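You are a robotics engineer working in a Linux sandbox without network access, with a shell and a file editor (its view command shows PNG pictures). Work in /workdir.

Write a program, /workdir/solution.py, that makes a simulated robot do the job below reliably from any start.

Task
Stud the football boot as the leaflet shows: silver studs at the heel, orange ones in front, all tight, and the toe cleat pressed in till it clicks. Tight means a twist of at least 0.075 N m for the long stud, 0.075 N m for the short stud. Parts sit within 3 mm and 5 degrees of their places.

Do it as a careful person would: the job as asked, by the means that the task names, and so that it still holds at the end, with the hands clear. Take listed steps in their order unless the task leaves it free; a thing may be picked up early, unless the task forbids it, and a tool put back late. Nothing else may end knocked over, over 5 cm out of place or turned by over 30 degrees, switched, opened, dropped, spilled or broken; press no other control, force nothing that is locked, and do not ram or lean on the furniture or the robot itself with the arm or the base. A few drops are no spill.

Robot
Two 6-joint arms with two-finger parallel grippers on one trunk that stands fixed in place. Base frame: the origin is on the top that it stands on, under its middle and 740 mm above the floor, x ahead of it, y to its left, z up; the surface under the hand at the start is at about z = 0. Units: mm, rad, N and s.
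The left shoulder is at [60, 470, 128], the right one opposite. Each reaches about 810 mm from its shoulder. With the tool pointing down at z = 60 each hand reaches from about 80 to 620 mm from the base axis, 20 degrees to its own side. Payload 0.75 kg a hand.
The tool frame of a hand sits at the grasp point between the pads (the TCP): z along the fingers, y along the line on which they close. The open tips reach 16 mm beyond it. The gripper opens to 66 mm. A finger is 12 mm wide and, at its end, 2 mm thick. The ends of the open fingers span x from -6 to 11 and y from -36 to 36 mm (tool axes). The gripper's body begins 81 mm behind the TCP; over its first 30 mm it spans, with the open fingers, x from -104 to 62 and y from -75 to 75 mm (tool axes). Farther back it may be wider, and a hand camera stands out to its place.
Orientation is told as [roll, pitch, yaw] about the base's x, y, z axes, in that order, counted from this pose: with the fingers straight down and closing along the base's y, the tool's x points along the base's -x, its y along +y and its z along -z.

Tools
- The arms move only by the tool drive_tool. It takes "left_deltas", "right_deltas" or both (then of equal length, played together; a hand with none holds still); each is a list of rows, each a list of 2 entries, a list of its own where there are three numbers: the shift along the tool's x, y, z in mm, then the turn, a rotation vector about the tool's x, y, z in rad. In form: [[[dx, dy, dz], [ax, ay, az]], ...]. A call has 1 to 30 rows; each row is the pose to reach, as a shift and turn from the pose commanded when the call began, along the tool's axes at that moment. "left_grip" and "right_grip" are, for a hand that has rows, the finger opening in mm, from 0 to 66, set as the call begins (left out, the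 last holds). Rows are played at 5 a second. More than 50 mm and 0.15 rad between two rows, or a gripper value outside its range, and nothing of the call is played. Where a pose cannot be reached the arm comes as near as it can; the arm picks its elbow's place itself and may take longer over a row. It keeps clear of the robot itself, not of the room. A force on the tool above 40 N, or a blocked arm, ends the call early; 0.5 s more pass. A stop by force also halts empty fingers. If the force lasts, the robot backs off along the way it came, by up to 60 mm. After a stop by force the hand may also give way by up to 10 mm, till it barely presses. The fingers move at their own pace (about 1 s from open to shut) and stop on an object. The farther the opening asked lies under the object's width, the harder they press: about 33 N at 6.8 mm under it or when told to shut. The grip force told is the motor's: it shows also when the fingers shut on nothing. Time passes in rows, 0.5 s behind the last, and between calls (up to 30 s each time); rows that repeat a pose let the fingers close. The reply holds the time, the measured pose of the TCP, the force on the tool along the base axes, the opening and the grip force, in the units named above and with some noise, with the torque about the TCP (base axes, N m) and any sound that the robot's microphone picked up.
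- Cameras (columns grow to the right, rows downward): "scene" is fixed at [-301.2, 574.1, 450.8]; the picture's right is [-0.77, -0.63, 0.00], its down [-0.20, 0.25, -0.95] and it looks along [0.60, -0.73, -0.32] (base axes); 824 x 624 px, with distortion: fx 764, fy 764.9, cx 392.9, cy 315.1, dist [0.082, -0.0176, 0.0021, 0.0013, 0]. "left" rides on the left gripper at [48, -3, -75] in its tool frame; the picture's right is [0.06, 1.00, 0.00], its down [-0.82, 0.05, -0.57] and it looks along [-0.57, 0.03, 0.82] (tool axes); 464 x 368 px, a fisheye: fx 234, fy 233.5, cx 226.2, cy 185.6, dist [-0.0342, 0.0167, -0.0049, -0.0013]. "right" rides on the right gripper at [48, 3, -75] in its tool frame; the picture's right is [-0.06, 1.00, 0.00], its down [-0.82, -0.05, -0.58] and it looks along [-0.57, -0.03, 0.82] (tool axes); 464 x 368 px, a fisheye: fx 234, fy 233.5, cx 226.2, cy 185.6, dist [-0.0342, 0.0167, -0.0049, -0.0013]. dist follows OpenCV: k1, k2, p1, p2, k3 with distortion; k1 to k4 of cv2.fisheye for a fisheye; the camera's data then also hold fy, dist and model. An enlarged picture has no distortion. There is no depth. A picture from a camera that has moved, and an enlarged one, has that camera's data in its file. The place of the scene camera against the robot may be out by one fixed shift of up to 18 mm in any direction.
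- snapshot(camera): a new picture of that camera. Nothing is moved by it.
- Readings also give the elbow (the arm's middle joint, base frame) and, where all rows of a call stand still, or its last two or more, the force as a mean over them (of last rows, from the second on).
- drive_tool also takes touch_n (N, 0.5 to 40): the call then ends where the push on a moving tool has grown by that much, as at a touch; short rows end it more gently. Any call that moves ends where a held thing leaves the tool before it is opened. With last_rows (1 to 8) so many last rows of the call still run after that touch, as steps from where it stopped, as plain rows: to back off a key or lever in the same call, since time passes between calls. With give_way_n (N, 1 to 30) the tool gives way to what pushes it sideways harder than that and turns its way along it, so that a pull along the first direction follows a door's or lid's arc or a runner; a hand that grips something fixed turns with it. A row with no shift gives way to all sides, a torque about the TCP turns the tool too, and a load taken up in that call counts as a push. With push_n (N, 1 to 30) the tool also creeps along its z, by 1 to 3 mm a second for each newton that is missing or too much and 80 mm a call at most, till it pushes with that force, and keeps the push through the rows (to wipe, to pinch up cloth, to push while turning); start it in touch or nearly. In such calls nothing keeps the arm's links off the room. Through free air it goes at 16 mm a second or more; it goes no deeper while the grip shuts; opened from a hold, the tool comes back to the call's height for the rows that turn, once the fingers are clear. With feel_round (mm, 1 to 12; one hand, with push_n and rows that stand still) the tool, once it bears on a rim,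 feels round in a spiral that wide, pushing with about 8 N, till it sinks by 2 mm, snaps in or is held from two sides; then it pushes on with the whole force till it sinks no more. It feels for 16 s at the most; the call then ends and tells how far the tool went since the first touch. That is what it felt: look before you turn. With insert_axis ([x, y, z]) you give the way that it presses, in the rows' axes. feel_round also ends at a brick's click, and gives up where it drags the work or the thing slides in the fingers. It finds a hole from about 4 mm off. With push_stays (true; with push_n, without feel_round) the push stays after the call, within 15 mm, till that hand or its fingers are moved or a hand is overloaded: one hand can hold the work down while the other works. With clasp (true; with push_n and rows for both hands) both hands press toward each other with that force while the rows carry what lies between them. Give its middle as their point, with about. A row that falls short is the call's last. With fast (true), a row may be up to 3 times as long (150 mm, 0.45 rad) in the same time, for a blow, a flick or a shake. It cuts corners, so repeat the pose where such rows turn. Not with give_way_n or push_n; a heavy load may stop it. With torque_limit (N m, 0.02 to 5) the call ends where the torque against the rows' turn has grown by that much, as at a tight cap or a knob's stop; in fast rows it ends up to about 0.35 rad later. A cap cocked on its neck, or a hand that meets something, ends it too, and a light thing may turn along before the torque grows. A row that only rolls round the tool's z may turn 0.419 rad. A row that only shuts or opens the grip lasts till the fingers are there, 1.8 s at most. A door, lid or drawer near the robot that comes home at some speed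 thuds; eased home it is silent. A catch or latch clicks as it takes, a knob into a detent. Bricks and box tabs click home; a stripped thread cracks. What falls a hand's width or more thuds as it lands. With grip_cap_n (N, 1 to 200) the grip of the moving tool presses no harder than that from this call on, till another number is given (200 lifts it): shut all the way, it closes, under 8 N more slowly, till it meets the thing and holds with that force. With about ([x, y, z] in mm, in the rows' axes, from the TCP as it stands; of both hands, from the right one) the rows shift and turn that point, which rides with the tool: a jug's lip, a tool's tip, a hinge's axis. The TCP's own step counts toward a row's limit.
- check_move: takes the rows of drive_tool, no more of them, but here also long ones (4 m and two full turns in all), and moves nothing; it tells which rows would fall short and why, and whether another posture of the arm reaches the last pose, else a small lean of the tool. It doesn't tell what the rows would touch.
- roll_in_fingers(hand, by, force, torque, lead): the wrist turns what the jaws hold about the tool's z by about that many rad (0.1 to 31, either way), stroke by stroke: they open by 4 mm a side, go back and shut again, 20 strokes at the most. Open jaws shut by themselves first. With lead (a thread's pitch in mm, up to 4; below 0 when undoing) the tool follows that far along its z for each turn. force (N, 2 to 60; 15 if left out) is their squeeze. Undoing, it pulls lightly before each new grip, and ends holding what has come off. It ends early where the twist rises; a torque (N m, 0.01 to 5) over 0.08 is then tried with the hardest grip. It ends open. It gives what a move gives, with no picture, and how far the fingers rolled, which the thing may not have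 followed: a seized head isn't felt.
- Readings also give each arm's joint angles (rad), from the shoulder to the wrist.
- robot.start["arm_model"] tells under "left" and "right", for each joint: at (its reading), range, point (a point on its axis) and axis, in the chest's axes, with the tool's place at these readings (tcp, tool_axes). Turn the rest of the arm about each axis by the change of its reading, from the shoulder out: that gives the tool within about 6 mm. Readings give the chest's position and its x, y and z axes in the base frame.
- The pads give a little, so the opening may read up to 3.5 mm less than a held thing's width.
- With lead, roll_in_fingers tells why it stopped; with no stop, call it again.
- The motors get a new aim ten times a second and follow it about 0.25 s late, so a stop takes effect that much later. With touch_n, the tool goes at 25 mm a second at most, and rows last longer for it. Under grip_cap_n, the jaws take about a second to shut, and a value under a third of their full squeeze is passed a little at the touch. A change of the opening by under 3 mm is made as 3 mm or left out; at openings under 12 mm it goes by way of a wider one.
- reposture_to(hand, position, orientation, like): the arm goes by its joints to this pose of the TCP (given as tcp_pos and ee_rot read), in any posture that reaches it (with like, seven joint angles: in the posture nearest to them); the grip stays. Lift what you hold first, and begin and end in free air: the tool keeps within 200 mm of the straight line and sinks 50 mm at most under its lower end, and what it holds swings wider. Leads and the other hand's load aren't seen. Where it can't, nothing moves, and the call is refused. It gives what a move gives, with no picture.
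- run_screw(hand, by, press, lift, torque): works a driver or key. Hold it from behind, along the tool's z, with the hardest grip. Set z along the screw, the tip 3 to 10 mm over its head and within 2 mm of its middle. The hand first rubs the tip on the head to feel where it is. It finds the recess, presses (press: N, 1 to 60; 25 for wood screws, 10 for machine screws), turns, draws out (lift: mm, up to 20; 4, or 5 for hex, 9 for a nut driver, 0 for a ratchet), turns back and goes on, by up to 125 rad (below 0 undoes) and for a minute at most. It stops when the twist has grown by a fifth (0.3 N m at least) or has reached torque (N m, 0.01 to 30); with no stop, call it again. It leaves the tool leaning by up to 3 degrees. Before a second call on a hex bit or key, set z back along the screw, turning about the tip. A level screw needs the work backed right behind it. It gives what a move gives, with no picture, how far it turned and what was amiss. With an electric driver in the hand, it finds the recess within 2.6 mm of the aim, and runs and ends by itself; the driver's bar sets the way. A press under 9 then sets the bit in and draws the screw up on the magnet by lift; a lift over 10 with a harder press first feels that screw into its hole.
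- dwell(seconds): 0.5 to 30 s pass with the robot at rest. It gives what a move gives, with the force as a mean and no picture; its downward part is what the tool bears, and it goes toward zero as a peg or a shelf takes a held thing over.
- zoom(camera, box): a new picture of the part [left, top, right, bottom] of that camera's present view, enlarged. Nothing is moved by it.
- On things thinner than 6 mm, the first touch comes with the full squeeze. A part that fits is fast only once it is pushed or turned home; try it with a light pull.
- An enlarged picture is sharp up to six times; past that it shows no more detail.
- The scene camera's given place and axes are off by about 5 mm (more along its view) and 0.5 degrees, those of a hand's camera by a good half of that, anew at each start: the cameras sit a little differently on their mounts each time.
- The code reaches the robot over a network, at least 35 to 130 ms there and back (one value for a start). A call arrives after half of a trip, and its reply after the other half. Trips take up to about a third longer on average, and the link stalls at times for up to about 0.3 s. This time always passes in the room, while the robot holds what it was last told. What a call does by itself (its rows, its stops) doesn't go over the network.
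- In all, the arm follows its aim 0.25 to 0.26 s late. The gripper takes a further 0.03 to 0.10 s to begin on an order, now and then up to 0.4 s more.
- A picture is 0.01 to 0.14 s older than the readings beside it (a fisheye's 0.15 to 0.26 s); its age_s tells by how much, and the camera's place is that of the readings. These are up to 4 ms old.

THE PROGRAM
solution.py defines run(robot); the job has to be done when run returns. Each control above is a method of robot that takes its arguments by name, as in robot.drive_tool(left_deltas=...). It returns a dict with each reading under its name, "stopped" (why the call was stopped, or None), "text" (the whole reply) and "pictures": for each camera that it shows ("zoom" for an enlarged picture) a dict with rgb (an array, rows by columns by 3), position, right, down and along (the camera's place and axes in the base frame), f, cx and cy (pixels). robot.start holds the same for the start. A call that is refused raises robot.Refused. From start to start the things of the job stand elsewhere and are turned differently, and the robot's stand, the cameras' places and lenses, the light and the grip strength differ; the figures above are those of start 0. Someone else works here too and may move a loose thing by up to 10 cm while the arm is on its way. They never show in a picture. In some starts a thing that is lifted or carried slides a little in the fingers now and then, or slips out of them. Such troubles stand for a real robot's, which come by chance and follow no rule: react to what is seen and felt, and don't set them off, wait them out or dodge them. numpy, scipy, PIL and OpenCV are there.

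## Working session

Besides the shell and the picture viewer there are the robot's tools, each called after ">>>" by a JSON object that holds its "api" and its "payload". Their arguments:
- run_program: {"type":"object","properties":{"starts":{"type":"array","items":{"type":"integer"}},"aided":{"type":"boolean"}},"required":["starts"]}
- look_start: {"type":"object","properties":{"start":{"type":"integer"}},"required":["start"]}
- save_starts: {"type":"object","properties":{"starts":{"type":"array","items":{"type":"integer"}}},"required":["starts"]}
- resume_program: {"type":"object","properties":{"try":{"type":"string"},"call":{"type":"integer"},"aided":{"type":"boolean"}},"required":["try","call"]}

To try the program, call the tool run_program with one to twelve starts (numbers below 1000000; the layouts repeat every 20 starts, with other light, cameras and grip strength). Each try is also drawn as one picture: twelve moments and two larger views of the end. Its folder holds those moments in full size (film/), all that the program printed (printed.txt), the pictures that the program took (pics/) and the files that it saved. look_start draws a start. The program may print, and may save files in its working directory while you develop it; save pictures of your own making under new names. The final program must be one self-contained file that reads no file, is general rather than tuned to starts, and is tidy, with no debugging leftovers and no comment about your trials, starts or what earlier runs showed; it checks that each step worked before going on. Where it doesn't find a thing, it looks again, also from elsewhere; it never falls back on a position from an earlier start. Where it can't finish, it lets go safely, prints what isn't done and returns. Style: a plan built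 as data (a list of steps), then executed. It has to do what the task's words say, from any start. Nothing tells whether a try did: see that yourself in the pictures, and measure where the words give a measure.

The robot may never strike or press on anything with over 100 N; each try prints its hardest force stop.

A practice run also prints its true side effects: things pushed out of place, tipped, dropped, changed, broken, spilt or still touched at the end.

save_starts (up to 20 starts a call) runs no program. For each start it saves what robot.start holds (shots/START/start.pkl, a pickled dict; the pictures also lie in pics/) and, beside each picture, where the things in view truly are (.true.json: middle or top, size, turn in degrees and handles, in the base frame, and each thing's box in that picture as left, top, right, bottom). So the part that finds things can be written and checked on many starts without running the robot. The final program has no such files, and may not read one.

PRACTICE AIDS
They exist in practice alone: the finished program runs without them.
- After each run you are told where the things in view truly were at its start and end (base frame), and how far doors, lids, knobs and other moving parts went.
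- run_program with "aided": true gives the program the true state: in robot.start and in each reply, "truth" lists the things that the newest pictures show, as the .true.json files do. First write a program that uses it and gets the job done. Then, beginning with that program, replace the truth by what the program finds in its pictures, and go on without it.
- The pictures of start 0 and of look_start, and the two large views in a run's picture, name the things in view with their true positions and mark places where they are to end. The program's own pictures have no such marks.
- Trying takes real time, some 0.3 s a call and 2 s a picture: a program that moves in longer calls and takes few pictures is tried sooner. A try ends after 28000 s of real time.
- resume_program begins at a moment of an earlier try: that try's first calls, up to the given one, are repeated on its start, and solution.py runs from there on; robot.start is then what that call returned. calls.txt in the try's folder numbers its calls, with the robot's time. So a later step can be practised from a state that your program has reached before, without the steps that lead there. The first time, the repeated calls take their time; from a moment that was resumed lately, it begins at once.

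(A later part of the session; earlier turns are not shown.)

```bash
cd /workdir; for s in 8 17 13; do echo == $s; grep -E "SETBACK|STAGED|hold |force|Not done|not done" runs/049_start$s/log.txt | cut -c1-200 | tail -40; cat runs/049_start$s/printed.txt | tail -5 | cut -c1-200; done
```

```text
== 8
 393  643.6    hold orange stud at [ 6.39  0.22 13.44] lean -24.35 moved [-0.2  -0.04  0.17 -0.3  -0.01  0.26] [0.73, 0.73, 0.73, 0.68, 0.48, 0.46, 0.43, 0.2, 0.42, 0.29, 0.39, 0.31, 0.42, 0.39, 0.46,
 396  648.2    hold orange stud at [ 6.85  0.2  13.61] lean -22.99 moved [-0.34 -0.04 -0.35 -0.31 -1.35  0.15] [0.73, 0.73, 0.74, 0.71, 0.5, 0.43, 0.47, 0.22, 0.43, 0.37, 0.42, 0.37, 0.43, 0.35, 0.48,
 399  652.5    hold orange stud at [ 6.86  0.22 13.45] lean -22.97 moved [-0.07  0.03  0.14  0.3  -0.03 -0.24] [0.72, 0.69, 0.69, 0.69, 0.49, 0.47, 0.47, 0.18, 0.4, 0.32, 0.4, 0.4, 0.48, 0.4, 0.46, 0.
 402  656.9    hold orange stud at [ 6.83  0.25 13.42] lean -23.08 moved [ 0.01  0.03  0.04  0.43  0.11 -0.29] [0.73, 0.74, 0.71, 0.74, 0.46, 0.52, 0.46, 0.26, 0.39, 0.33, 0.41, 0.38, 0.44, 0.35, 0.47
 405  661.5    hold orange stud at [ 6.86  0.23 13.24] lean -23.27 moved [-0.1  -0.01  0.15  0.37  0.19 -0.18] [0.7, 0.71, 0.7, 0.7, 0.47, 0.53, 0.46, 0.18, 0.44, 0.29, 0.38, 0.38, 0.44, 0.41, 0.43, 0
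 408  665.9    hold orange stud at [ 6.95  0.44 13.39] lean -23.15 moved [-0.02  0.19 -0.19  0.17 -0.12 -0.25] [0.74, 0.74, 0.72, 0.75, 0.45, 0.46, 0.44, 0.23, 0.43, 0.38, 0.36, 0.37, 0.47, 0.32, 0.47
 408  665.9 !! SETBACK the orange stud has not gone into its place
 413  675.1    hold orange stud at [ 6.86  0.38 13.49] lean -23.01 moved [ 0.12 -0.06 -0.05 -0.22 -0.14  0.18] [0.75, 0.72, 0.71, 0.74, 0.44, 0.48, 0.4, 0.23, 0.37, 0.34, 0.42, 0.36, 0.44, 0.37, 0.45,
 419  683.2    hold orange stud at [ 6.95  0.41 13.33] lean -23.08 moved [-0.15  0.03  0.11 -0.14  0.07 -0.06] [0.77, 0.75, 0.73, 0.76, 0.47, 0.49, 0.4, 0.27, 0.39, 0.36, 0.42, 0.37, 0.45, 0.35, 0.46,
 422  687.7    hold orange stud at [ 7.45  0.38 13.16] lean -22.17 moved [-0.53 -0.04 -0.04 -0.04 -0.91  0.06] [0.72, 0.73, 0.73, 0.71, 0.45, 0.44, 0.43, 0.2, 0.4, 0.37, 0.38, 0.44, 0.44, 0.38, 0.5, 0
 425  691.9    hold orange stud at [ 7.42  0.41 13.19] lean -22.07 moved [ 0.05  0.03 -0.02 -0.03 -0.1  -0.05] [0.73, 0.73, 0.71, 0.73, 0.43, 0.51, 0.41, 0.19, 0.41, 0.33, 0.44, 0.42, 0.49, 0.4, 0.5, 
 428  696.4    hold orange stud at [ 7.43  0.41 13.17] lean -22.05 moved [-0.02 -0.    0.02 -0.04 -0.02  0.01] [0.71, 0.71, 0.72, 0.72, 0.41, 0.45, 0.42, 0.18, 0.39, 0.36, 0.42, 0.43, 0.46, 0.43, 0.58
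 431  701.0    hold orange stud at [ 7.44  0.41 13.15] lean -22.09 moved [-0.02 -0.    0.01 -0.13  0.04 -0.02] [0.71, 0.7, 0.69, 0.69, 0.4, 0.48, 0.41, 0.2, 0.38, 0.34, 0.45, 0.41, 0.49, 0.42, 0.54, 0
 434  704.9    hold orange stud at [ 7.39  0.36 13.21] lean -21.91 moved [ 0.07 -0.05 -0.03 -0.16 -0.18  0.03] [0.72, 0.71, 0.72, 0.71, 0.53, 0.45, 0.41, 0.21, 0.4, 0.37, 0.34, 0.42, 0.47, 0.43, 0.62,
 434  704.9 !! SETBACK the orange stud has not gone into its place
 439  717.8    hold orange stud at [ 7.33  0.29 13.33] lean -21.85 moved [ 0.11 -0.07 -0.09 -0.47 -0.07  0.14] [0.71, 0.67, 0.67, 0.68, 0.41, 0.55, 0.42, 0.21, 0.42, 0.27, 0.33, 0.42, 0.51, 0.4, 0.58,
 446  727.3    hold orange stud at [ 7.4   0.32 13.21] lean -21.85 moved [-0.11  0.03  0.09 -0.11  0.   -0.12] [0.69, 0.71, 0.68, 0.69, 0.43, 0.47, 0.41, 0.28, 0.4, 0.35, 0.47, 0.39, 0.52, 0.41, 0.64,
 449  731.8    hold orange stud at [ 7.93  0.34 13.25] lean -21.05 moved [-0.48  0.01 -0.23  0.22 -0.8   0.  ] [0.68, 0.68, 0.69, 0.68, 0.46, 0.44, 0.48, 0.29, 0.45, 0.29, 0.48, 0.41, 0.5, 0.42, 0.61,
 452  736.1    hold orange stud at [ 7.89  0.12 13.32] lean -20.96 moved [ 0.06 -0.23 -0.05 -0.62 -0.09  0.33] [0.69, 0.67, 0.67, 0.68, 0.49, 0.46, 0.48, 0.28, 0.44, 0.34, 0.43, 0.43, 0.53, 0.43, 0.55
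 455  740.5    hold orange stud at [ 7.98  0.32 13.14] lean -21.26 moved [-0.15  0.2   0.13  0.47  0.3  -0.3 ] [0.71, 0.69, 0.55, 0.7, 0.46, 0.52, 0.46, 0.31, 0.36, 0.37, 0.42, 0.44, 0.56, 0.45, 0.68,
 458  745.0    hold orange stud at [ 7.96  0.1  13.22] lean -21.59 moved [ 0.04 -0.22 -0.05 -0.69  0.32  0.22] [0.69, 0.68, 0.68, 0.67, 0.45, 0.56, 0.43, 0.26, 0.41, 0.35, 0.35, 0.44, 0.55, 0.42, 0.55
 461  749.5    hold orange stud at [ 8.04  0.33 13.07] lean -21.56 moved [-0.12  0.23  0.1   0.6  -0.02 -0.48] [0.68, 0.64, 0.63, 0.66, 0.46, 0.44, 0.43, 0.26, 0.41, 0.38, 0.44, 0.42, 0.57, 0.42, 0.58
 464  754.0    hold orange stud at [ 8.05  0.3  13.16] lean -21.51 moved [ 0.01 -0.04 -0.08  0.03 -0.04  0.23] [0.71, 0.71, 0.71, 0.72, 0.45, 0.46, 0.42, 0.29, 0.37, 0.34, 0.4, 0.42, 0.56, 0.42, 0.56,
 467  758.6    hold orange stud at [ 7.95  0.22 13.41] lean -21.32 moved [ 0.19 -0.09 -0.2  -0.21 -0.2   0.56] [0.72, 0.7, 0.7, 0.68, 0.4, 0.59, 0.41, 0.24, 0.4, 0.37, 0.27, 0.42, 0.56, 0.43, 0.72, 0.
 467  758.6 !! SETBACK the orange stud has not gone into its place
 472  768.2    hold orange stud at [ 7.98  0.16 13.36] lean -21.38 moved [-0.04 -0.06  0.04 -0.36  0.06  0.38] [0.69, 0.7, 0.71, 0.71, 0.43, 0.57, 0.42, 0.14, 0.29, 0.35, 0.35, 0.45, 0.57, 0.45, 0.73,
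 477  774.6    hold orange stud at [ 8.04  0.21 13.27] lean -21.42 moved [-0.09  0.05  0.06  0.03  0.04 -0.01] [0.7, 0.69, 0.73, 0.68, 0.41, 0.59, 0.4, 0.3, 0.38, 0.35, 0.35, 0.43, 0.47, 0.43, 0.69, 0
 480  779.2    hold orange stud at [ 8.24  0.22 13.58] lean -20.49 moved [-0.08  0.   -0.36  0.08 -0.92  0.17] [0.68, 0.68, 0.65, 0.66, 0.47, 0.52, 0.5, 0.27, 0.38, 0.38, 0.41, 0.42, 0.68, 0.45, 0.71,
 483  783.6    hold orange stud at [ 8.28  0.22 13.44] lean -20.63 moved [-0.08 -0.    0.12 -0.06  0.14 -0.05] [0.72, 0.66, 0.73, 0.68, 0.51, 0.53, 0.45, 0.34, 0.38, 0.32, 0.4, 0.42, 0.68, 0.45, 0.69,
 486  788.0    hold orange stud at [ 8.32  0.11 13.34] lean -20.96 moved [-0.08 -0.1   0.08 -0.42  0.33 -0.07] [0.69, 0.68, 0.68, 0.67, 0.46, 0.56, 0.5, 0.27, 0.39, 0.31, 0.43, 0.43, 0.71, 0.43, 0.62,
 489  792.4    hold orange stud at [ 8.32  0.17 13.21] lean -21.20 moved [-0.04  0.06  0.13 -0.15  0.24 -0.38] [0.66, 0.64, 0.67, 0.69, 0.46, 0.54, 0.46, 0.28, 0.3, 0.34, 0.45, 0.44, 0.66, 0.45, 0.69,
 492  796.8    hold orange stud at [ 8.29  0.22 13.24] lean -21.04 moved [ 0.04  0.05 -0.02  0.13 -0.15 -0.92] [0.65, 0.67, 0.71, 0.7, 0.48, 0.55, 0.48, 0.32, 0.42, 0.32, 0.39, 0.44, 0.7, 0.44, 0.7, 0
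 495  801.2    hold orange stud at [ 8.28  0.05 13.4 ] lean -20.83 moved [ 0.07 -0.17 -0.14 -0.23 -0.22  0.15] [0.71, 0.7, 0.72, 0.7, 0.47, 0.56, 0.44, 0.33, 0.35, 0.37, 0.43, 0.47, 0.68, 0.44, 0.71, 
 498  805.9    hold orange stud at [ 8.32  0.26 13.43] lean -20.99 moved [-0.03  0.21 -0.05  0.84  0.18 -0.17] [0.68, 0.66, 0.61, 0.65, 0.48, 0.53, 0.46, 0.28, 0.35, 0.3, 0.39, 0.43, 0.71, 0.44, 0.71,
 501  811.1    hold orange stud at [ 8.39  0.24 13.74] lean -20.25 moved [ 0.04 -0.03 -0.3   0.19 -0.74  0.53] [0.71, 0.65, 0.66, 0.63, 0.46, 0.54, 0.46, 0.32, 0.31, 0.0, 0.26, 0.42, 0.64, 0.43, 0.72,
 501  811.1 !! SETBACK the orange stud has not gone into its place
 506  822.9    hold orange stud at [ 8.33  0.14 13.97] lean -20.40 moved [ 0.13 -0.11 -0.2  -0.47  0.15  0.32] [0.68, 0.68, 0.62, 0.65, 0.5, 0.52, 0.41, 0.22, 0.36, 0.19, 0.44, 0.39, 0.71, 0.42, 0.74,
 515  836.0    hold orange stud at [ 8.34  0.09 14.03] lean -20.42 moved [ 0.02 -0.06 -0.06 -0.5   0.02  0.33] [0.62, 0.69, 0.68, 0.65, 0.55, 0.49, 0.47, 0.35, 0.37, 0.0, 0.49, 0.4, 0.72, 0.44, 0.73, 
 518  840.7 !! SETBACK the orange stud is not seen well between the fingers
 518  840.7    hold orange stud at [ 8.34  0.09 14.03] lean -20.42 moved [ 0.  0.  0. -0.  0.  0.] [0.59, 0.58, 0.6, 0.58, 0.57, 0.48, 0.52, 0.38, 0.35, 0.0, 0.47, 0.42, 0.66, 0.43, 0.69, 0.46]
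== 17
 374  629.3    hold orange stud at [ 6.63  0.23 12.48] lean -27.19 moved [-0.08 -0.04  0.07  0.07  0.03  0.05] [0.79, 0.79, 0.78, 0.77, 0.43, 0.36, 0.38, 0.3, 0.36, 0.29, 0.38, 0.31, 0.42, 0.48, 0.37,
 374  629.3 !! SETBACK the orange stud has not gone into its place
 380  646.1    hold orange stud at [ 6.6   0.17 13.7 ] lean -27.03 moved [ 0.39  0.46 -1.07 -0.6  -1.34 -0.2 ] [0.67, 0.67, 0.74, 0.72, 0.42, 0.52, 0.38, 0.3, 0.39, 0.29, 0.44, 0.34, 0.39, 0.46, 0.43,
 385  652.6    hold orange stud at [ 6.69  0.13 13.47] lean -27.06 moved [-0.06 -0.18  0.17 -0.16 -0.19 -0.15] [0.74, 0.73, 0.74, 0.73, 0.49, 0.46, 0.41, 0.31, 0.38, 0.31, 0.4, 0.25, 0.38, 0.46, 0.4, 
 388  657.4    hold orange stud at [ 7.28 -0.07 13.47] lean -25.28 moved [-0.09 -0.55 -0.27  1.26 -1.38 -0.15] [0.77, 0.78, 0.8, 0.67, 0.5, 0.41, 0.42, 0.26, 0.4, 0.33, 0.34, 0.36, 0.39, 0.45, 0.5, 0.
 391  661.9    hold orange stud at [ 7.29 -0.11 13.36] lean -25.05 moved [ 0.01 -0.07  0.09  0.06 -0.36 -0.02] [0.77, 0.76, 0.76, 0.77, 0.42, 0.38, 0.39, 0.27, 0.39, 0.32, 0.36, 0.34, 0.35, 0.36, 0.54
 394  666.5    hold orange stud at [ 7.28 -0.14 13.37] lean -24.87 moved [ 0.03 -0.01 -0.    0.03 -0.31  0.03] [0.78, 0.77, 0.78, 0.77, 0.44, 0.45, 0.41, 0.24, 0.4, 0.33, 0.46, 0.35, 0.34, 0.44, 0.52,
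 397  671.4    hold orange stud at [ 7.25 -0.17 13.4 ] lean -24.86 moved [ 0.05  0.03 -0.02 -0.12 -0.24 -0.05] [0.78, 0.78, 0.78, 0.75, 0.45, 0.48, 0.42, 0.28, 0.41, 0.33, 0.35, 0.33, 0.33, 0.44, 0.52
 400  675.9    hold orange stud at [ 7.28 -0.15 13.48] lean -24.66 moved [-0.01  0.01 -0.08  0.2  -0.06 -0.11] [0.76, 0.76, 0.77, 0.76, 0.47, 0.42, 0.41, 0.26, 0.38, 0.37, 0.33, 0.33, 0.33, 0.35, 0.53
 403  680.3    hold orange stud at [ 7.4  -0.1  13.59] lean -24.53 moved [-0.07 -0.03 -0.16  0.31  0.29 -0.11] [0.8, 0.74, 0.73, 0.73, 0.52, 0.53, 0.38, 0.26, 0.4, 0.32, 0.33, 0.36, 0.49, 0.45, 0.56, 
 403  680.3 !! SETBACK the orange stud has not gone into its place
 409  695.4    hold orange stud at [ 7.33 -0.12 13.93] lean -24.75 moved [ 0.11  0.16 -0.28 -0.22  0.05 -0.14] [0.79, 0.79, 0.79, 0.8, 0.42, 0.54, 0.39, 0.28, 0.38, 0.27, 0.31, 0.39, 0.33, 0.41, 0.67,
 418  708.3    hold orange stud at [ 7.41 -0.08 13.72] lean -24.61 moved [-0.11 -0.11  0.16  0.19  0.04  0.04] [0.73, 0.72, 0.73, 0.74, 0.48, 0.5, 0.38, 0.32, 0.39, 0.37, 0.29, 0.39, 0.39, 0.42, 0.63,
 421  713.0    hold orange stud at [ 8.15 -0.06 13.57] lean -23.56 moved [-0.39 -0.63 -0.18  1.   -0.35  0.05] [0.71, 0.69, 0.68, 0.68, 0.48, 0.42, 0.43, 0.35, 0.44, 0.35, 0.35, 0.39, 0.59, 0.39, 0.66
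 424  717.7    hold orange stud at [ 8.18  0.1  13.33] lean -23.54 moved [-0.2  -0.03  0.21  0.37  0.61 -0.31] [0.71, 0.73, 0.72, 0.74, 0.51, 0.49, 0.42, 0.28, 0.44, 0.36, 0.41, 0.39, 0.53, 0.38, 0.65
 427  722.3    hold orange stud at [ 8.16  0.02 13.24] lean -23.78 moved [ 0.06 -0.06  0.08 -0.02  0.45  0.06] [0.73, 0.72, 0.7, 0.71, 0.49, 0.45, 0.41, 0.26, 0.42, 0.4, 0.48, 0.42, 0.46, 0.35, 0.65, 
 430  727.0    hold orange stud at [ 8.15  0.03 13.21] lean -23.81 moved [-0.01  0.01  0.04  0.14  0.31  0.04] [0.73, 0.72, 0.69, 0.71, 0.48, 0.49, 0.44, 0.34, 0.45, 0.43, 0.36, 0.4, 0.55, 0.39, 0.62,
 433  731.5    hold orange stud at [ 8.22  0.23 13.14] lean -23.76 moved [-0.22  0.02  0.03  0.33  0.48 -0.2 ] [0.74, 0.71, 0.7, 0.72, 0.48, 0.46, 0.42, 0.28, 0.38, 0.38, 0.34, 0.42, 0.5, 0.4, 0.63, 0
 436  736.8    hold orange stud at [ 8.17  0.24 13.21] lean -23.69 moved [ 0.03  0.07 -0.04  0.1   0.05 -0.07] [0.75, 0.75, 0.75, 0.71, 0.51, 0.43, 0.41, 0.28, 0.41, 0.4, 0.33, 0.41, 0.56, 0.4, 0.59, 
 436  736.8 !! SETBACK the orange stud has not gone into its place
 442  752.5    hold orange stud at [ 8.14  0.17 13.33] lean -23.73 moved [ 0.11  0.04 -0.09 -0.22 -0.33  0.1 ] [0.67, 0.67, 0.67, 0.67, 0.5, 0.41, 0.37, 0.22, 0.34, 0.34, 0.36, 0.37, 0.54, 0.43, 0.61,
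 451  764.9    hold orange stud at [ 8.16 -0.01 13.27] lean -23.66 moved [ 0.13 -0.13  0.05 -0.36 -0.77  0.33] [0.79, 0.73, 0.71, 0.76, 0.56, 0.43, 0.42, 0.24, 0.38, 0.36, 0.31, 0.41, 0.54, 0.38, 0.63
 454  769.9    hold orange stud at [ 8.34 -0.04 13.34] lean -22.46 moved [-0.04 -0.13 -0.13  0.99 -0.68 -0.05] [0.68, 0.69, 0.69, 0.67, 0.5, 0.46, 0.46, 0.27, 0.41, 0.38, 0.38, 0.41, 0.38, 0.4, 0.66, 
 457  774.4    hold orange stud at [ 8.36  0.08 13.04] lean -22.18 moved [-0.18 -0.06  0.27  0.33  0.02 -0.02] [0.66, 0.68, 0.69, 0.66, 0.54, 0.48, 0.42, 0.3, 0.43, 0.39, 0.38, 0.42, 0.54, 0.39, 0.72,
 460  779.0    hold orange stud at [ 8.3   0.16 13.12] lean -22.00 moved [-0.02  0.12 -0.06  0.15 -0.09 -0.03] [0.71, 0.71, 0.73, 0.69, 0.48, 0.5, 0.45, 0.29, 0.4, 0.38, 0.42, 0.42, 0.59, 0.42, 0.68, 
 463  783.7    hold orange stud at [ 8.28  0.2  13.04] lean -21.69 moved [-0.05  0.01  0.08  0.32 -0.06 -0.07] [0.65, 0.65, 0.65, 0.64, 0.45, 0.44, 0.44, 0.25, 0.44, 0.37, 0.35, 0.4, 0.55, 0.42, 0.62,
 466  788.3    hold orange stud at [ 8.31  0.18 13.04] lean -21.70 moved [ 0.01 -0.03 -0.01 -0.04 -0.05 -0.04] [0.65, 0.66, 0.65, 0.68, 0.46, 0.49, 0.43, 0.28, 0.4, 0.4, 0.42, 0.4, 0.56, 0.36, 0.72, 0
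 466  788.3 !! SETBACK the orange stud has not gone into its place
 472  805.0    hold orange stud at [ 8.24  0.11 13.2 ] lean -21.73 moved [ 0.12  0.07 -0.12 -0.18 -0.26  0.2 ] [0.72, 0.72, 0.75, 0.66, 0.41, 0.57, 0.41, 0.27, 0.43, 0.31, 0.38, 0.46, 0.62, 0.45, 0.72
 480  816.6    hold orange stud at [ 8.26  0.19 13.18] lean -21.73 moved [-0.08  0.02  0.02  0.07  0.14 -0.13] [0.71, 0.71, 0.7, 0.7, 0.47, 0.52, 0.42, 0.24, 0.42, 0.38, 0.43, 0.42, 0.69, 0.42, 0.7, 0
 483  821.6 !! SETBACK the orange stud is not seen well between the fingers
 483  821.6    hold orange stud at [ 8.26  0.19 13.18] lean -21.73 moved [-0.  0. -0.  0.  0. -0.] [0.57, 0.62, 0.65, 0.6, 0.5, 0.41, 0.48, 0.35, 0.35, 0.37, 0.35, 0.43, 0.56, 0.46, 0.7, 0.43]
 488  831.7    hold orange stud at [ 8.57  0.11 13.48] lean -21.14 moved [-0.01 -0.2  -0.39  0.44 -0.42 -0.08] [0.65, 0.61, 0.64, 0.62, 0.44, 0.5, 0.42, 0.2, 0.48, 0.24, 0.44, 0.42, 0.52, 0.42, 0.7, 0
 496  843.0    hold orange stud at [ 8.61  0.09 13.41] lean -21.06 moved [-0.01 -0.06  0.05  0.02 -0.14 -0.07] [0.64, 0.66, 0.66, 0.63, 0.49, 0.55, 0.46, 0.37, 0.42, 0.0, 0.28, 0.44, 0.67, 0.43, 0.68,
 499  847.9    hold orange stud at [ 8.52  0.13 13.63] lean -20.41 moved [ 0.05  0.16 -0.18  0.57 -0.31 -0.13] [0.68, 0.68, 0.68, 0.64, 0.54, 0.54, 0.5, 0.34, 0.36, 0.17, 0.4, 0.43, 0.56, 0.45, 0.69, 
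 502  852.7    hold orange stud at [ 8.49  0.11 13.49] lean -20.43 moved [ 0.   -0.03  0.14  0.03  0.09 -0.01] [0.7, 0.7, 0.7, 0.68, 0.53, 0.53, 0.48, 0.35, 0.31, 0.0, 0.38, 0.43, 0.58, 0.43, 0.69, 0.
 505  857.5    hold orange stud at [ 8.48  0.15 13.36] lean -20.48 moved [-0.06 -0.01  0.13  0.1   0.28 -0.18] [0.69, 0.7, 0.66, 0.68, 0.54, 0.57, 0.5, 0.36, 0.29, 0.0, 0.37, 0.42, 0.54, 0.44, 0.7, 0.
 508  862.1    hold orange stud at [ 8.44  0.21 13.28] lean -20.61 moved [-0.05  0.04  0.09  0.03  0.34 -0.11] [0.72, 0.72, 0.57, 0.72, 0.5, 0.55, 0.48, 0.4, 0.33, 0.0, 0.44, 0.43, 0.66, 0.42, 0.7, 0.
 511  866.7    hold orange stud at [ 8.38  0.2  13.49] lean -20.40 moved [ 0.08  0.11 -0.17  0.15 -0.17 -0.03] [0.67, 0.67, 0.65, 0.63, 0.54, 0.54, 0.44, 0.38, 0.35, 0.18, 0.4, 0.43, 0.67, 0.42, 0.69,
 511  866.7 !! SETBACK the orange stud has not gone into its place
== 13
 291  484.9    hold orange stud at [-0.57 -0.09 19.1 ] lean 27.98 moved [ 0.02 -0.01  0.07 -0.02  0.06 -0.14] [0.98]
 302  507.1 STAGED 55 15
 304  509.7 !! SETBACK the orange stud has tipped in the fingers
 304  509.7    hold orange stud at [-1.54  0.04 18.81] lean 54.83 moved [  1.8    3.21   0.5   35.   -19.03  -1.99] [0.43, 0.63, 0.52, 0.63, 0.54, 0.64, 0.87, 0.56, 0.87, 0.45, 0.87, 0.36, 0.7, 0.27, 
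 308  517.5    hold orange stud at [-1.58  0.04 18.86] lean 54.89 moved [-0.01 -0.02 -0.06  0.09  0.04 -0.06] [1.0]
 315  525.0    hold orange stud at [-1.52  0.06 18.65] lean 55.08 moved [0.04 0.13 0.17 0.22 0.01 0.05] [0.98]
 318  527.6    hold orange stud at [-1.55 -0.02 18.81] lean 54.36 moved [ 0.02 -0.14 -0.11 -0.94 -0.24  0.39] [0.96]
 334  557.5    hold orange stud at [-0.85 -0.1  18.74] lean 21.70 moved [-1.03  0.1  -1.35 -0.1  -0.3  -0.38] [0.99]
 338  563.4    hold orange stud at [-0.91 -0.09 18.81] lean 21.63 moved [-0.03 -0.01 -0.09 -0.06 -0.07 -0.03] [1.0]
 343  567.1    hold orange stud at [-0.92 -0.08 18.87] lean 21.60 moved [ 0.   -0.01 -0.06 -0.06 -0.03 -0.  ] [1.0]
 346  569.7    hold orange stud at [-0.85 -0.06 19.  ] lean 21.54 moved [ 0.12 -0.02 -0.1   0.01 -0.06  0.09] [1.0]
 357  589.3 STAGED -45 0
 359  591.7 !! SETBACK the orange stud is not seen well between the fingers
 359  591.7    hold orange stud at [ 2.06  0.   19.74] lean -0.00 moved [0. 0. 0. 0. 0. 0.] [0.3, 0.34, 0.31, 0.26, 0.42, 0.44, 0.29, 0.68, 0.37, 0.69, 0.36, 0.7, 0.37, 0.59, 0.47, 0.42]
 364  606.1 !! SETBACK the orange stud has tipped in the fingers
 364  606.1    hold orange stud at [ 6.45  0.01 16.56] lean -41.74 moved [-4.39  0.01  3.18  0.04 41.74 -0.09] [0.23, 0.29, 0.3, 0.24, 0.33, 0.5, 0.29, 0.69, 0.33, 0.67, 0.27, 0.7, 0.35, 0.62, 0.46, 0
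 369  619.9    hold orange stud at [ 6.42  0.05 16.87] lean -42.26 moved [ 0.22  0.04 -0.21  0.14  0.52 -0.06] [0.66, 0.69, 0.69, 0.69, 0.55, 0.29, 0.27, 0.29, 0.32, 0.55, 0.35, 0.59, 0.35, 0.62, 0.25
 378  632.6    hold orange stud at [ 6.42  0.06 16.97] lean -42.55 moved [ 0.06  0.01 -0.07  0.13  0.29 -0.1 ] [0.76, 0.75, 0.65, 0.75, 0.62, 0.3, 0.25, 0.34, 0.34, 0.61, 0.34, 0.62, 0.38, 0.65, 0.28,
 379  636.5    drive: stopped in row 3 (right hand): the force on the tool passed its limit at 40 N (the readings are from after the stop)
 379  636.5 !! SETBACK stopped in row 3 (right hand): the force on the tool passed its limit at 40 N (the readings are from after the stop); the commanded pose is now the measured one
 381  636.5    hold orange stud at [ 6.    0.05 18.55] lean -40.09 moved [ 1.38 -0.01 -0.88  0.34 -2.46 -0.51] [0.61, 0.64, 0.67, 0.65, 0.63, 0.27, 0.43, 0.34, 0.29, 0.38, 0.36, 0.59, 0.3, 0.59, 0.32,
 384  641.3    hold orange stud at [ 6.11  0.14 17.56] lean -38.33 moved [-0.73  0.09  0.69  0.18 -1.76 -0.37] [0.63, 0.65, 0.68, 0.67, 0.44, 0.33, 0.44, 0.36, 0.31, 0.39, 0.33, 0.62, 0.35, 0.66, 0.29
 387  645.9    hold orange stud at [ 6.45  0.27 16.07] lean -36.80 moved [-1.2   0.12  0.95  0.3  -1.52 -0.3 ] [0.73, 0.72, 0.72, 0.72, 0.75, 0.49, 0.35, 0.35, 0.3, 0.37, 0.34, 0.65, 0.27, 0.67, 0.3, 
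 387  645.9 !! SETBACK the orange stud has not gone into its place
 393  658.2    hold orange stud at [ 6.5  -0.04 15.8 ] lean -36.21 moved [-0.19 -0.31  0.19 -0.93 -0.62  0.15] [0.69, 0.7, 0.7, 0.68, 0.48, 0.54, 0.34, 0.3, 0.33, 0.41, 0.43, 0.57, 0.36, 0.64, 0.33, 0
 402  673.0    hold orange stud at [ 5.71 -0.09 18.69] lean -34.57 moved [ 2.35 -0.   -1.86 -0.38 -1.64  0.5 ] [0.7, 0.72, 0.73, 0.74, 0.7, 0.35, 0.33, 0.25, 0.33, 0.34, 0.37, 0.4, 0.33, 0.62, 0.31, 0
 405  677.3    hold orange stud at [ 6.   -0.03 17.26] lean -32.99 moved [-1.05  0.04  1.01  0.03 -1.59  0.24] [0.72, 0.72, 0.72, 0.71, 0.42, 0.3, 0.37, 0.23, 0.35, 0.28, 0.29, 0.37, 0.33, 0.65, 0.38,
 408  681.7    hold orange stud at [ 6.03 -0.05 17.16] lean -32.79 moved [-0.07 -0.02  0.06 -0.03 -0.19  0.19] [0.71, 0.72, 0.72, 0.71, 0.43, 0.4, 0.35, 0.23, 0.34, 0.36, 0.27, 0.42, 0.31, 0.64, 0.3, 
 411  686.1    hold orange stud at [ 6.04 -0.02 17.09] lean -32.96 moved [-0.05  0.03  0.05  0.03  0.17 -0.  ] [0.73, 0.74, 0.71, 0.76, 0.42, 0.46, 0.37, 0.3, 0.35, 0.32, 0.4, 0.36, 0.33, 0.64, 0.38, 
 414  690.4    hold orange stud at [ 6.   -0.01 17.24] lean -33.23 moved [ 0.11  0.01 -0.1   0.08  0.27 -0.06] [0.73, 0.76, 0.73, 0.7, 0.39, 0.54, 0.37, 0.27, 0.34, 0.33, 0.4, 0.32, 0.35, 0.54, 0.33, 
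 430  718.1    hold toe cleat at [ 1.01 -0.01 18.14] lean 14.58 moved [ 0.01  0.23  0.39 -0.42  0.2  -0.01] [0.86, 0.86, 0.86, 0.87, 0.65, 0.87, 0.66, 0.45, 0.37, 0.4, 0.33, 0.56, 0.36, 0.58, 0.35, 0.
 435  730.8    hold toe cleat at [ 0.99 -0.04 18.14] lean 14.46 moved [ 0.03  0.02 -0.   -0.12 -0.07 -0.05] [0.98]
 443  740.8    hold toe cleat at [ 0.99 -0.02 18.12] lean 14.55 moved [-0.02  0.    0.02  0.1   0.   -0.04] [0.97]
 446  743.2    hold toe cleat at [ 0.99 -0.   18.09] lean 14.56 moved [-0.02  0.01  0.03  0.01  0.09 -0.04] [0.97]
 449  745.6    hold toe cleat at [ 0.99  0.02 18.1 ] lean 14.53 moved [-0.02 -0.   -0.01 -0.03  0.08 -0.  ] [0.97]
 451  749.6 !! SETBACK no way is found to carry the toe cleat
 465  774.5    hold toe cleat at [ 2.44 -0.03 17.15] lean -0.03 moved [ 0.14  0.03  0.35  0.04 -0.03  0.21] [0.99]
 469  781.0    hold toe cleat at [ 2.48  0.   17.12] lean -0.17 moved [ 0.04 -0.03  0.03 -0.15 -0.14  0.03] [0.99]
 474  785.6    hold toe cleat at [ 2.47  0.02 17.11] lean -0.12 moved [-0.01 -0.02  0.01 -0.05  0.05  0.04] [0.99]
 477  788.2    hold toe cleat at [ 2.44  0.03 17.14] lean -0.08 moved [-0.03 -0.01 -0.03 -0.06  0.04 -0.04] [0.99]
```

```bash
cd /workdir; cat dev/inj6.py; cat dev/mk.sh; wc -l src/*.py
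```

```text
_mp = make_plan
def make_plan(world):
    return [s for s in _mp(world) if s.verb != "screw"]
PAIRS = [(55, 15), (-45, 0), (45, 0), (-35, 10), (65, 20), (-55, 0), (40, 0)]
_take, _release, _L = Job.take, Job.release, LEANS
def release(s, part, thing, local):
    _release(s, part, thing, local)
    if not hasattr(part, "staged") and (part.state == STANDING or part.shape is CLEAT): part.staged = True; part.state = LOOSE
Job.release = release
_press = Job.press
def press(s, cleat):
    if not hasattr(cleat, "staged"): s.release(cleat, s.boot, cleat.seat.local @ shift(0, 0, 2.5))
    else: _press(s, cleat)
Job.press = press
def take(s, part, places):
    global LEANS
    if getattr(part, "staged", 0) is not True: return _take(s, part, places)
    k = s.world.parts.index(part); true, told = PAIRS[(k + int(s.boot.pose[0, 3] / 20) % 2 * 3) % 7]
    if part.shape is CLEAT: true, told = 40 * np.sign(true), 0
    LEANS = np.radians([true]); part.staged = 1
    try: _take(s, part, places)
    finally: LEANS = _L
    P("STAGED", true, told); part.local = PADS @ turn(0, np.radians(true - told), 0) @ inverse(PADS) @ part.local
Job.take = take
def print(*a): pass
#!/bin/bash
cd /workdir && cat src/*.py dev/h2.py $@ > solution.py && python -c "import solution"
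  374 src/1_core.py
  204 src/2_things.py
  411 src/3_hands.py
  492 src/4_job.py
 1481 total
```

```bash
cd /workdir; cat src/1_core.py
```

```text
"""Stud a football boot: silver studs at the heel, orange ones in front, then the toe cleat.

Each hand's camera is calibrated on its own fingertips. The boot, the kit board and the parts are then located by
fitting models of their edges to its pictures. The job is a list of steps (make_plan), each due while its subject is
in a certain state; a step that fails one of its checks is taken up again.
"""
import re
from contextlib import suppress
from copy import copy
from itertools import combinations, permutations
from typing import NamedTuple

import cv2
import numpy as np
from scipy.interpolate import CubicSpline
from scipy.linalg import block_diag
from scipy.spatial import ConvexHull
from scipy.spatial.transform import Rotation

# ----------------------------------------------------------------- geometry

DOWN = np.diag([-1.0, 1.0, -1.0, 1.0])


def shift(x=0.0, y=0.0, z=0.0):
    T = np.eye(4)
    T[:3, 3] = x, y, z
    return T


def turn(x=0.0, y=0.0, z=0.0):
    T = np.eye(4)
    T[:3, :3] = cv2.Rodrigues(np.array([x, y, z], float))[0]
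    return T


def pose_of(step):
    return shift(*step[:3]) @ turn(*step[3:])


def step_of(T):
    return np.r_[T[:3, 3], Rotation.from_matrix(T[:3, :3]).as_rotvec()]


def inverse(T):
    return np.linalg.inv(T)


def apply(T, points):
    return np.asarray(points, float) @ T[:3, :3].T + T[:3, 3]


def frame(axes, origin):
    u, _, vt = np.linalg.svd(np.array(axes, float).T)
    T = shift(*origin)
    T[:3, :3] = u @ vt
    return T


def unit(v):
    return v / np.linalg.norm(v, axis=-1, keepdims=True)


def wrap(angle, period=2 * np.pi):
    return (angle + period / 2) % period - period / 2


def heading(T):
    return np.arctan2(T[1, 0], T[0, 0])


def up(height, pose):
    return shift(0, 0, height) @ pose


def upright(pose):
    return shift(*pose[:3, 3]) @ turn(0, 0, heading(pose))


def circle(radius, z, count=36):
    a = np.arange(count) * 2 * np.pi / count
    return np.c_[radius * np.cos(a), radius * np.sin(a), np.full(count, z)]


def rectangle(half_x, half_y, z):
    return np.array([[half_x, half_y, z], [-half_x, half_y, z], [-half_x, -half_y, z], [half_x, -half_y, z]], float)


def loop(knots, z):
    """A smooth closed curve through level points."""
    curve = CubicSpline(range(len(knots) + 1), knots + knots[:1], bc_type="periodic")(np.arange(0, len(knots), 0.125))
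    return np.c_[curve, np.full(len(curve), z)]


def spread_of(*sigmas):
    return np.diag(np.square(sigmas))


def eye_of(T):
    return inverse(T)[:3, 3]


class Solid:
    """A convex body."""

    def __init__(self, *points):
        hull = ConvexHull(np.vstack(points))
        self.points = hull.points[hull.vertices]
        self.planes = np.unique(hull.equations.round(5), axis=0)

    def moved(self, T):
        solid = copy(self)
        solid.points, solid.planes = apply(T, self.points), self.planes @ inverse(T)
        return solid

    def heights(self, points):
        return points @ self.planes[:, :3].T + self.planes[:, 3]

    def distance(self, points):
        return self.heights(points).max(-1)

    def hides(self, points, eye, margin):
        rate = (eye - points) @ self.planes[:, :3].T + 1e-9
        crossing = (margin - self.heights(points)) / rate
        return np.where(rate < 0, crossing, 0).max(1) < np.where(rate > 0, crossing, 1).min(1)

    def outline(self, eye):
        along = unit(unit(self.points - eye).mean(0))
        right = unit(np.cross(along, [0.31, 0.93, 0.2]))
        seen = (self.points - eye) @ np.array([right, np.cross(along, right), along]).T
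        return self.points[ConvexHull(seen[:, :2] / np.maximum(seen[:, 2:], 1e-3)).vertices[::-1]]


FAINT = 9


class Edges:
    """Points on a model's edges, each with its tangent and the colour change expected across it.

    Seen from the camera the inside lies to the left of the tangent. A colour of zero accepts any change.
    Edges of one kind share a tag; those tagged FAINT don't show before every background.
    """

    def __init__(self, points=(), tangents=(), colours=(), tags=()):
        self.points, self.tangents, self.colours = (np.reshape(a, (-1, 3)) for a in (points, tangents, colours))
        self.tags = np.array(tags, int)

    @staticmethod
    def along(corners, colour=(0, 0, 0), spacing=1.0, tag=0, closed=True):
        corners = np.asarray(corners, float)
        path = np.vstack([corners, corners[:1]]) if closed else corners
        sides = np.diff(path, axis=0)
        ends = np.r_[0, np.cumsum(np.linalg.norm(sides, axis=1))]
        count = max(1, int(round(ends[-1] / spacing)))
        at = (np.arange(count) + 0.5) * ends[-1] / count
        i = np.searchsorted(ends, at) - 1
        tangents = unit(sides[i])
        return Edges(path[i] + tangents * (at - ends[i])[:, None], tangents, [colour] * count, [tag] * count)

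    def __add__(self, other):
        return Edges(*(np.concatenate([getattr(self, k), getattr(other, k)])
                       for k in ("points", "tangents", "colours", "tags")))

    def __len__(self):
        return len(self.tags)

    def only(self, keep):
        return Edges(self.points[keep], self.tangents[keep], self.colours[keep], self.tags[keep])

    def moved(self, T):
        return Edges(apply(T, self.points), self.tangents @ T[:3, :3].T, self.colours, self.tags)

    def unhidden(self, solids, eye, margin):
        keep = np.ones(len(self), bool)
        for solid in solids:
            keep &= ~solid.hides(self.points, eye, margin)
        return self.only(keep)


# ----------------------------------------------------------------- pictures

class Picture:
    def __init__(self, data):
        self.rgb = np.asarray(data["rgb"], np.float32)
        self.focal = np.array([data["f"], data.get("fy", data["f"])], float)
        self.centre = np.array([data["cx"], data["cy"]], float) - 0.5
        self.fisheye = np.array(data["dist"], float) if data.get("model") == "fisheye" else None
        self.read_pose = frame([data["right"], data["down"], data["along"]], data["position"])

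    def pixels(self, points):
        xy, z = points[..., :2], points[..., 2:]
        if self.fisheye is None:
            return xy / np.maximum(z, 1e-3) * self.focal + self.centre
        r = np.linalg.norm(xy, axis=-1, keepdims=True) + 1e-9
        angle = np.minimum(np.arctan2(r, z), 1.4)
        return xy / r * angle * np.polyval([*self.fisheye[::-1], 1], angle ** 2) * self.focal + self.centre

    def inside(self, uv, border=3):
        size = np.array(self.rgb.shape[1::-1])
        ok = ((uv >= border) & (uv <= size - 1 - border)).all(-1)
        if self.fisheye is not None:
            ok &= np.linalg.norm(uv - self.centre, axis=-1) < 0.49 * size[0] - border
        return ok

    def sample(self, uv):
        uv = uv.astype(np.float32)
        return cv2.remap(self.rgb, uv[..., 0], uv[..., 1], cv2.INTER_LINEAR)

    def top_view(self, T, centre, half, pitch):
        """The picture laid out on the level plane through centre, and the place of each of its cells."""
        steps = np.arange(-half, half + pitch / 2, pitch)
        grid = np.stack(np.broadcast_arrays(steps[None, :], steps[:, None], 0.0), -1) + centre
        uv = self.pixels(apply(T, grid))
        return self.sample(uv) * self.inside(uv)[..., None], grid

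    def in_view(self, edges, T):
        return edges.only(self.inside(self.pixels(apply(T, edges.points))))

    def project(self, edges, T):
        uv = self.pixels(apply(T, edges.points))
        tangent = unit(self.pixels(apply(T, edges.points + 0.1 * edges.tangents)) - uv + 1e-12)
        return uv, tangent, np.c_[-tangent[:, 1], tangent[:, 0]]

    def search(self, edges, T, spread, stride):
        """Try the steps that the prior allows, stride px apart, for the few that lay the edges best on the picture."""
        edges = self.in_view(edges, T)
        if len(edges) < 6:
            return [np.zeros(6)]
        edges = edges.only(slice(None, None, len(edges) // 200 + 1))
        uv, _, normals = self.project(edges, T)
        root = np.linalg.cholesky(spread + 1e-12 * np.eye(6))
        moves = np.array([self.pixels(apply(T @ pose_of(0.01 * step), edges.points)) - uv for step in root.T]) * 100
        modes, sizes, _ = np.linalg.svd(moves.reshape(6, -1) / np.sqrt(len(uv)), full_matrices=False)
        counts = np.minimum(3 * sizes[:4] / stride, (28, 28, 6, 2)).astype(int)
        cells = np.stack(np.meshgrid(*[np.arange(-n, n + 1) for n in counts]), -1).reshape(-1, 4)
        tries = (cells * stride / sizes[:4] @ modes[:, :4].T).astype(np.float32)
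        cells, tries = (a[np.linalg.norm(tries, axis=1) < 3.5] for a in (cells, tries))
        sharp = cv2.GaussianBlur(self.rgb, (0, 0), 0.7 * stride) - cv2.GaussianBlur(self.rgb, (0, 0), 2 * stride)
        slopes = np.stack([np.gradient(sharp, axis=1), np.gradient(sharp, axis=0)], -1) * 3 * stride
        score = -0.004 * len(uv) * (tries ** 2).sum(1)
        for place, normal, colour, move in zip(uv, normals, edges.colours, moves.transpose(1, 0, 2)):
            u, v = np.clip(np.rint(place + tries @ move).astype(int), 0, np.array(sharp.shape[1::-1]) - 1).T
            change = slopes[v, u] @ normal
            response = change @ colour if colour.any() else np.sqrt((change ** 2).mean(1))
            score += np.tanh(np.maximum(response, -3) / 15)
        steps = []
        while len(steps) < 3 and np.isfinite(score).any():
            steps.append(root @ tries[score.argmax()])
            score[np.linalg.norm(cells - cells[score.argmax()], axis=1) < 2.5] = -np.inf
        return steps

    def trace(self, edges, T, reach):
        """Search across each model edge for the picture's edge: its place, normal and strength."""
        uv, tangent, normal = self.project(edges, T)
        offsets = np.arange(-reach - 3, reach + 3.01, 0.5)
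        line = uv[:, None] + normal[:, None] * offsets[None, :, None]
        profile = sum(self.sample(line + k * tangent[:, None]) for k in (-1, 0, 1)) / 3
        slope = 2 * np.gradient(cv2.GaussianBlur(profile, (9, 1), 1.6), axis=1)
        response = np.where(edges.colours.any(1)[:, None], np.einsum("nsc,nc->ns", slope, edges.colours),
                            np.sqrt((slope ** 2).mean(2)))
        peak = (response >= np.roll(response, 1, 1)) & (response > np.roll(response, -1, 1)) & (response > 0)
        merit = np.where(peak & (np.abs(offsets) <= reach), response * np.exp(-(offsets / reach) ** 2), 0)
        best, rows = np.clip(merit.argmax(1), 1, len(offsets) - 2), np.arange(len(uv))
        a, b, c = (response[rows, best + k] for k in (-1, 0, 1))
        found = offsets[best] + 0.5 * np.clip(0.5 * (a - c) / np.minimum(a - 2 * b + c, -1e-6), -0.5, 0.5)
        strength = np.where((merit.max(1) > 0) & self.inside(uv), b, 0)
        return uv + normal * found[:, None], normal, strength

    def settle(self, points, found, normal, trust, T, spread, step, tolerances, tags=None, bloom=0.7):
        """The step of the pose T that brings model points onto lines of the picture, its covariance, the misses.

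        Light and blur move an edge, so all lines of one tag may lie off by a common amount (about bloom px).
        """
        groups = np.zeros((len(points), 0)) if tags is None else tags[:, None] == np.unique(tags)
        prior = block_diag(np.linalg.inv(spread), np.eye(groups.shape[1]) * 10 / bloom ** 2)
        x = np.r_[step, np.zeros(groups.shape[1])]

        def misses(s):
            return ((self.pixels(apply(T @ pose_of(s), points)) - found) * normal).sum(1) + groups @ x[6:]
        for tolerance in tolerances:
            miss = misses(x[:6])
            J = np.column_stack([(misses(x[:6] + d) - miss) / d.sum() for d in np.diag([1e-2] * 3 + [1e-4] * 3)]
                                + [groups])
            weight = trust / (1 + (miss / tolerance) ** 2) ** 2
            information = prior + J.T @ (J * weight[:, None])
            x = x - np.linalg.solve(information, prior @ x + J.T @ (weight * miss))
        return x[:6], np.linalg.inv(information)[:6, :6], misses(x[:6])

    def fit(self, model, T, spread, reaches, step=np.zeros(6), noise=1.0, bloom=0.7):
        """Fit the pose T @ pose_of(step) to the edges that model(pose) lists; spread is the step's prior."""
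        result = Fit(step, spread, Edges(), np.zeros(0, bool))
        for reach in reaches:
            pose = T @ pose_of(result.step)
            edges = self.in_view(model(pose), pose)
            if len(edges) < 6:
                return Fit(step, spread, Edges(), np.zeros(0, bool))
            found, normal, strength = self.trace(edges, pose, reach)
            trust = np.clip(strength / 4 - 0.25, 0, 1) / noise ** 2
            *solution, miss = self.settle(edges.points, found, normal, trust, T, spread, result.step,
                                          reach * np.array([1.5, 0.7, 0.4]), edges.tags, bloom)
            result = Fit(*solution, edges, (np.abs(miss) < noise) & (strength > 2))
        return result

    def match(self, model, T, spread, bloom=0.7):
        """Search widely, fit each find and keep the best."""
        stride, reaches, noise = (3.5, (7, 4, 3), 1.5) if self.fisheye is None else (1.5, (4, 2.5, 2), 0.8)
        fits = [self.fit(model, T, spread, reaches, step, noise, bloom)
                for step in self.search(model(T), T, spread, stride)]
        return max(fits, key=lambda fit: fit.share() - 0.004 * fit.step @ np.linalg.solve(spread, fit.step))


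class Fit(NamedTuple):
    step: np.ndarray
    spread: np.ndarray
    edges: Edges
    met: np.ndarray

    def share(self):
        """The part of the edges in view that the picture shows where the model has them."""
        missed = np.where(self.edges.tags == FAINT, 0.3, 1)[~self.met].sum()
        return self.met.sum() / max(self.met.sum() + missed, 12)


# ----------------------------------------------------------------- arms

JOINTS = [0, 1, 3, 4, 5, 6]


class Kinematics:
    """An arm's joints, from the shoulder out. The last one counts as the tool turns about its z."""

    def __init__(self, start, side):
        model = start["arm_model"][side]
        chest = frame(start["chest axes"], start["chest position"])
        self.home = chest @ frame(model["tool_axes"], model["tcp"])
        self.points = apply(chest, model["point"])[JOINTS]
        axes = unit(np.array(model["axis"])[JOINTS] @ chest[:3, :3].T)
        self.sense = np.r_[np.ones(5), np.sign(axes[5] @ self.home[:3, 2])]
        self.axes = axes * self.sense[:, None]
        self.zero = np.array(model["at"])[JOINTS] * self.sense
        self.limits = np.sort(np.array(model["range"])[JOINTS] * self.sense[:, None])

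    def chain(self, q):
        """The tool's pose and each joint's point and axis."""
        T, points, axes = np.eye(4), [], []
        for point, axis, angle in zip(self.points, self.axes, q - self.zero):
            points.append(apply(T, point))
            axes.append(T[:3, :3] @ axis)
            link = turn(*(axis * angle))
            link[:3, 3] = point - link[:3, :3] @ point
            T = T @ link
        return T @ self.home, np.array(points), np.array(axes)

    def forward(self, q):
        return self.chain(q)[0]

    def twists(self, q, T):
        """How the hand moves for each joint, as steps in the frame T."""
        _, points, axes = self.chain(q)
        R = T[:3, :3]
        return np.vstack([(np.cross(axes, T[:3, 3] - points) @ R).T, (axes @ R).T])

    def solve(self, goal, seed):
        """Joint angles near the seed that reach the goal, or None."""
        q = np.array(seed, float)
        for _ in range(40):
            T = self.forward(q)
            error = step_of(inverse(T) @ goal)
            if np.abs(error[:3]).max() < 1e-3 and np.abs(error[3:]).max() < 1e-5:
                return q
            dq = np.linalg.lstsq(self.twists(q, T), error, rcond=None)[0]
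            q += dq * min(1.0, 0.5 / np.abs(dq).max())
            q[2] = max(q[2], 0.05)
        return None
```

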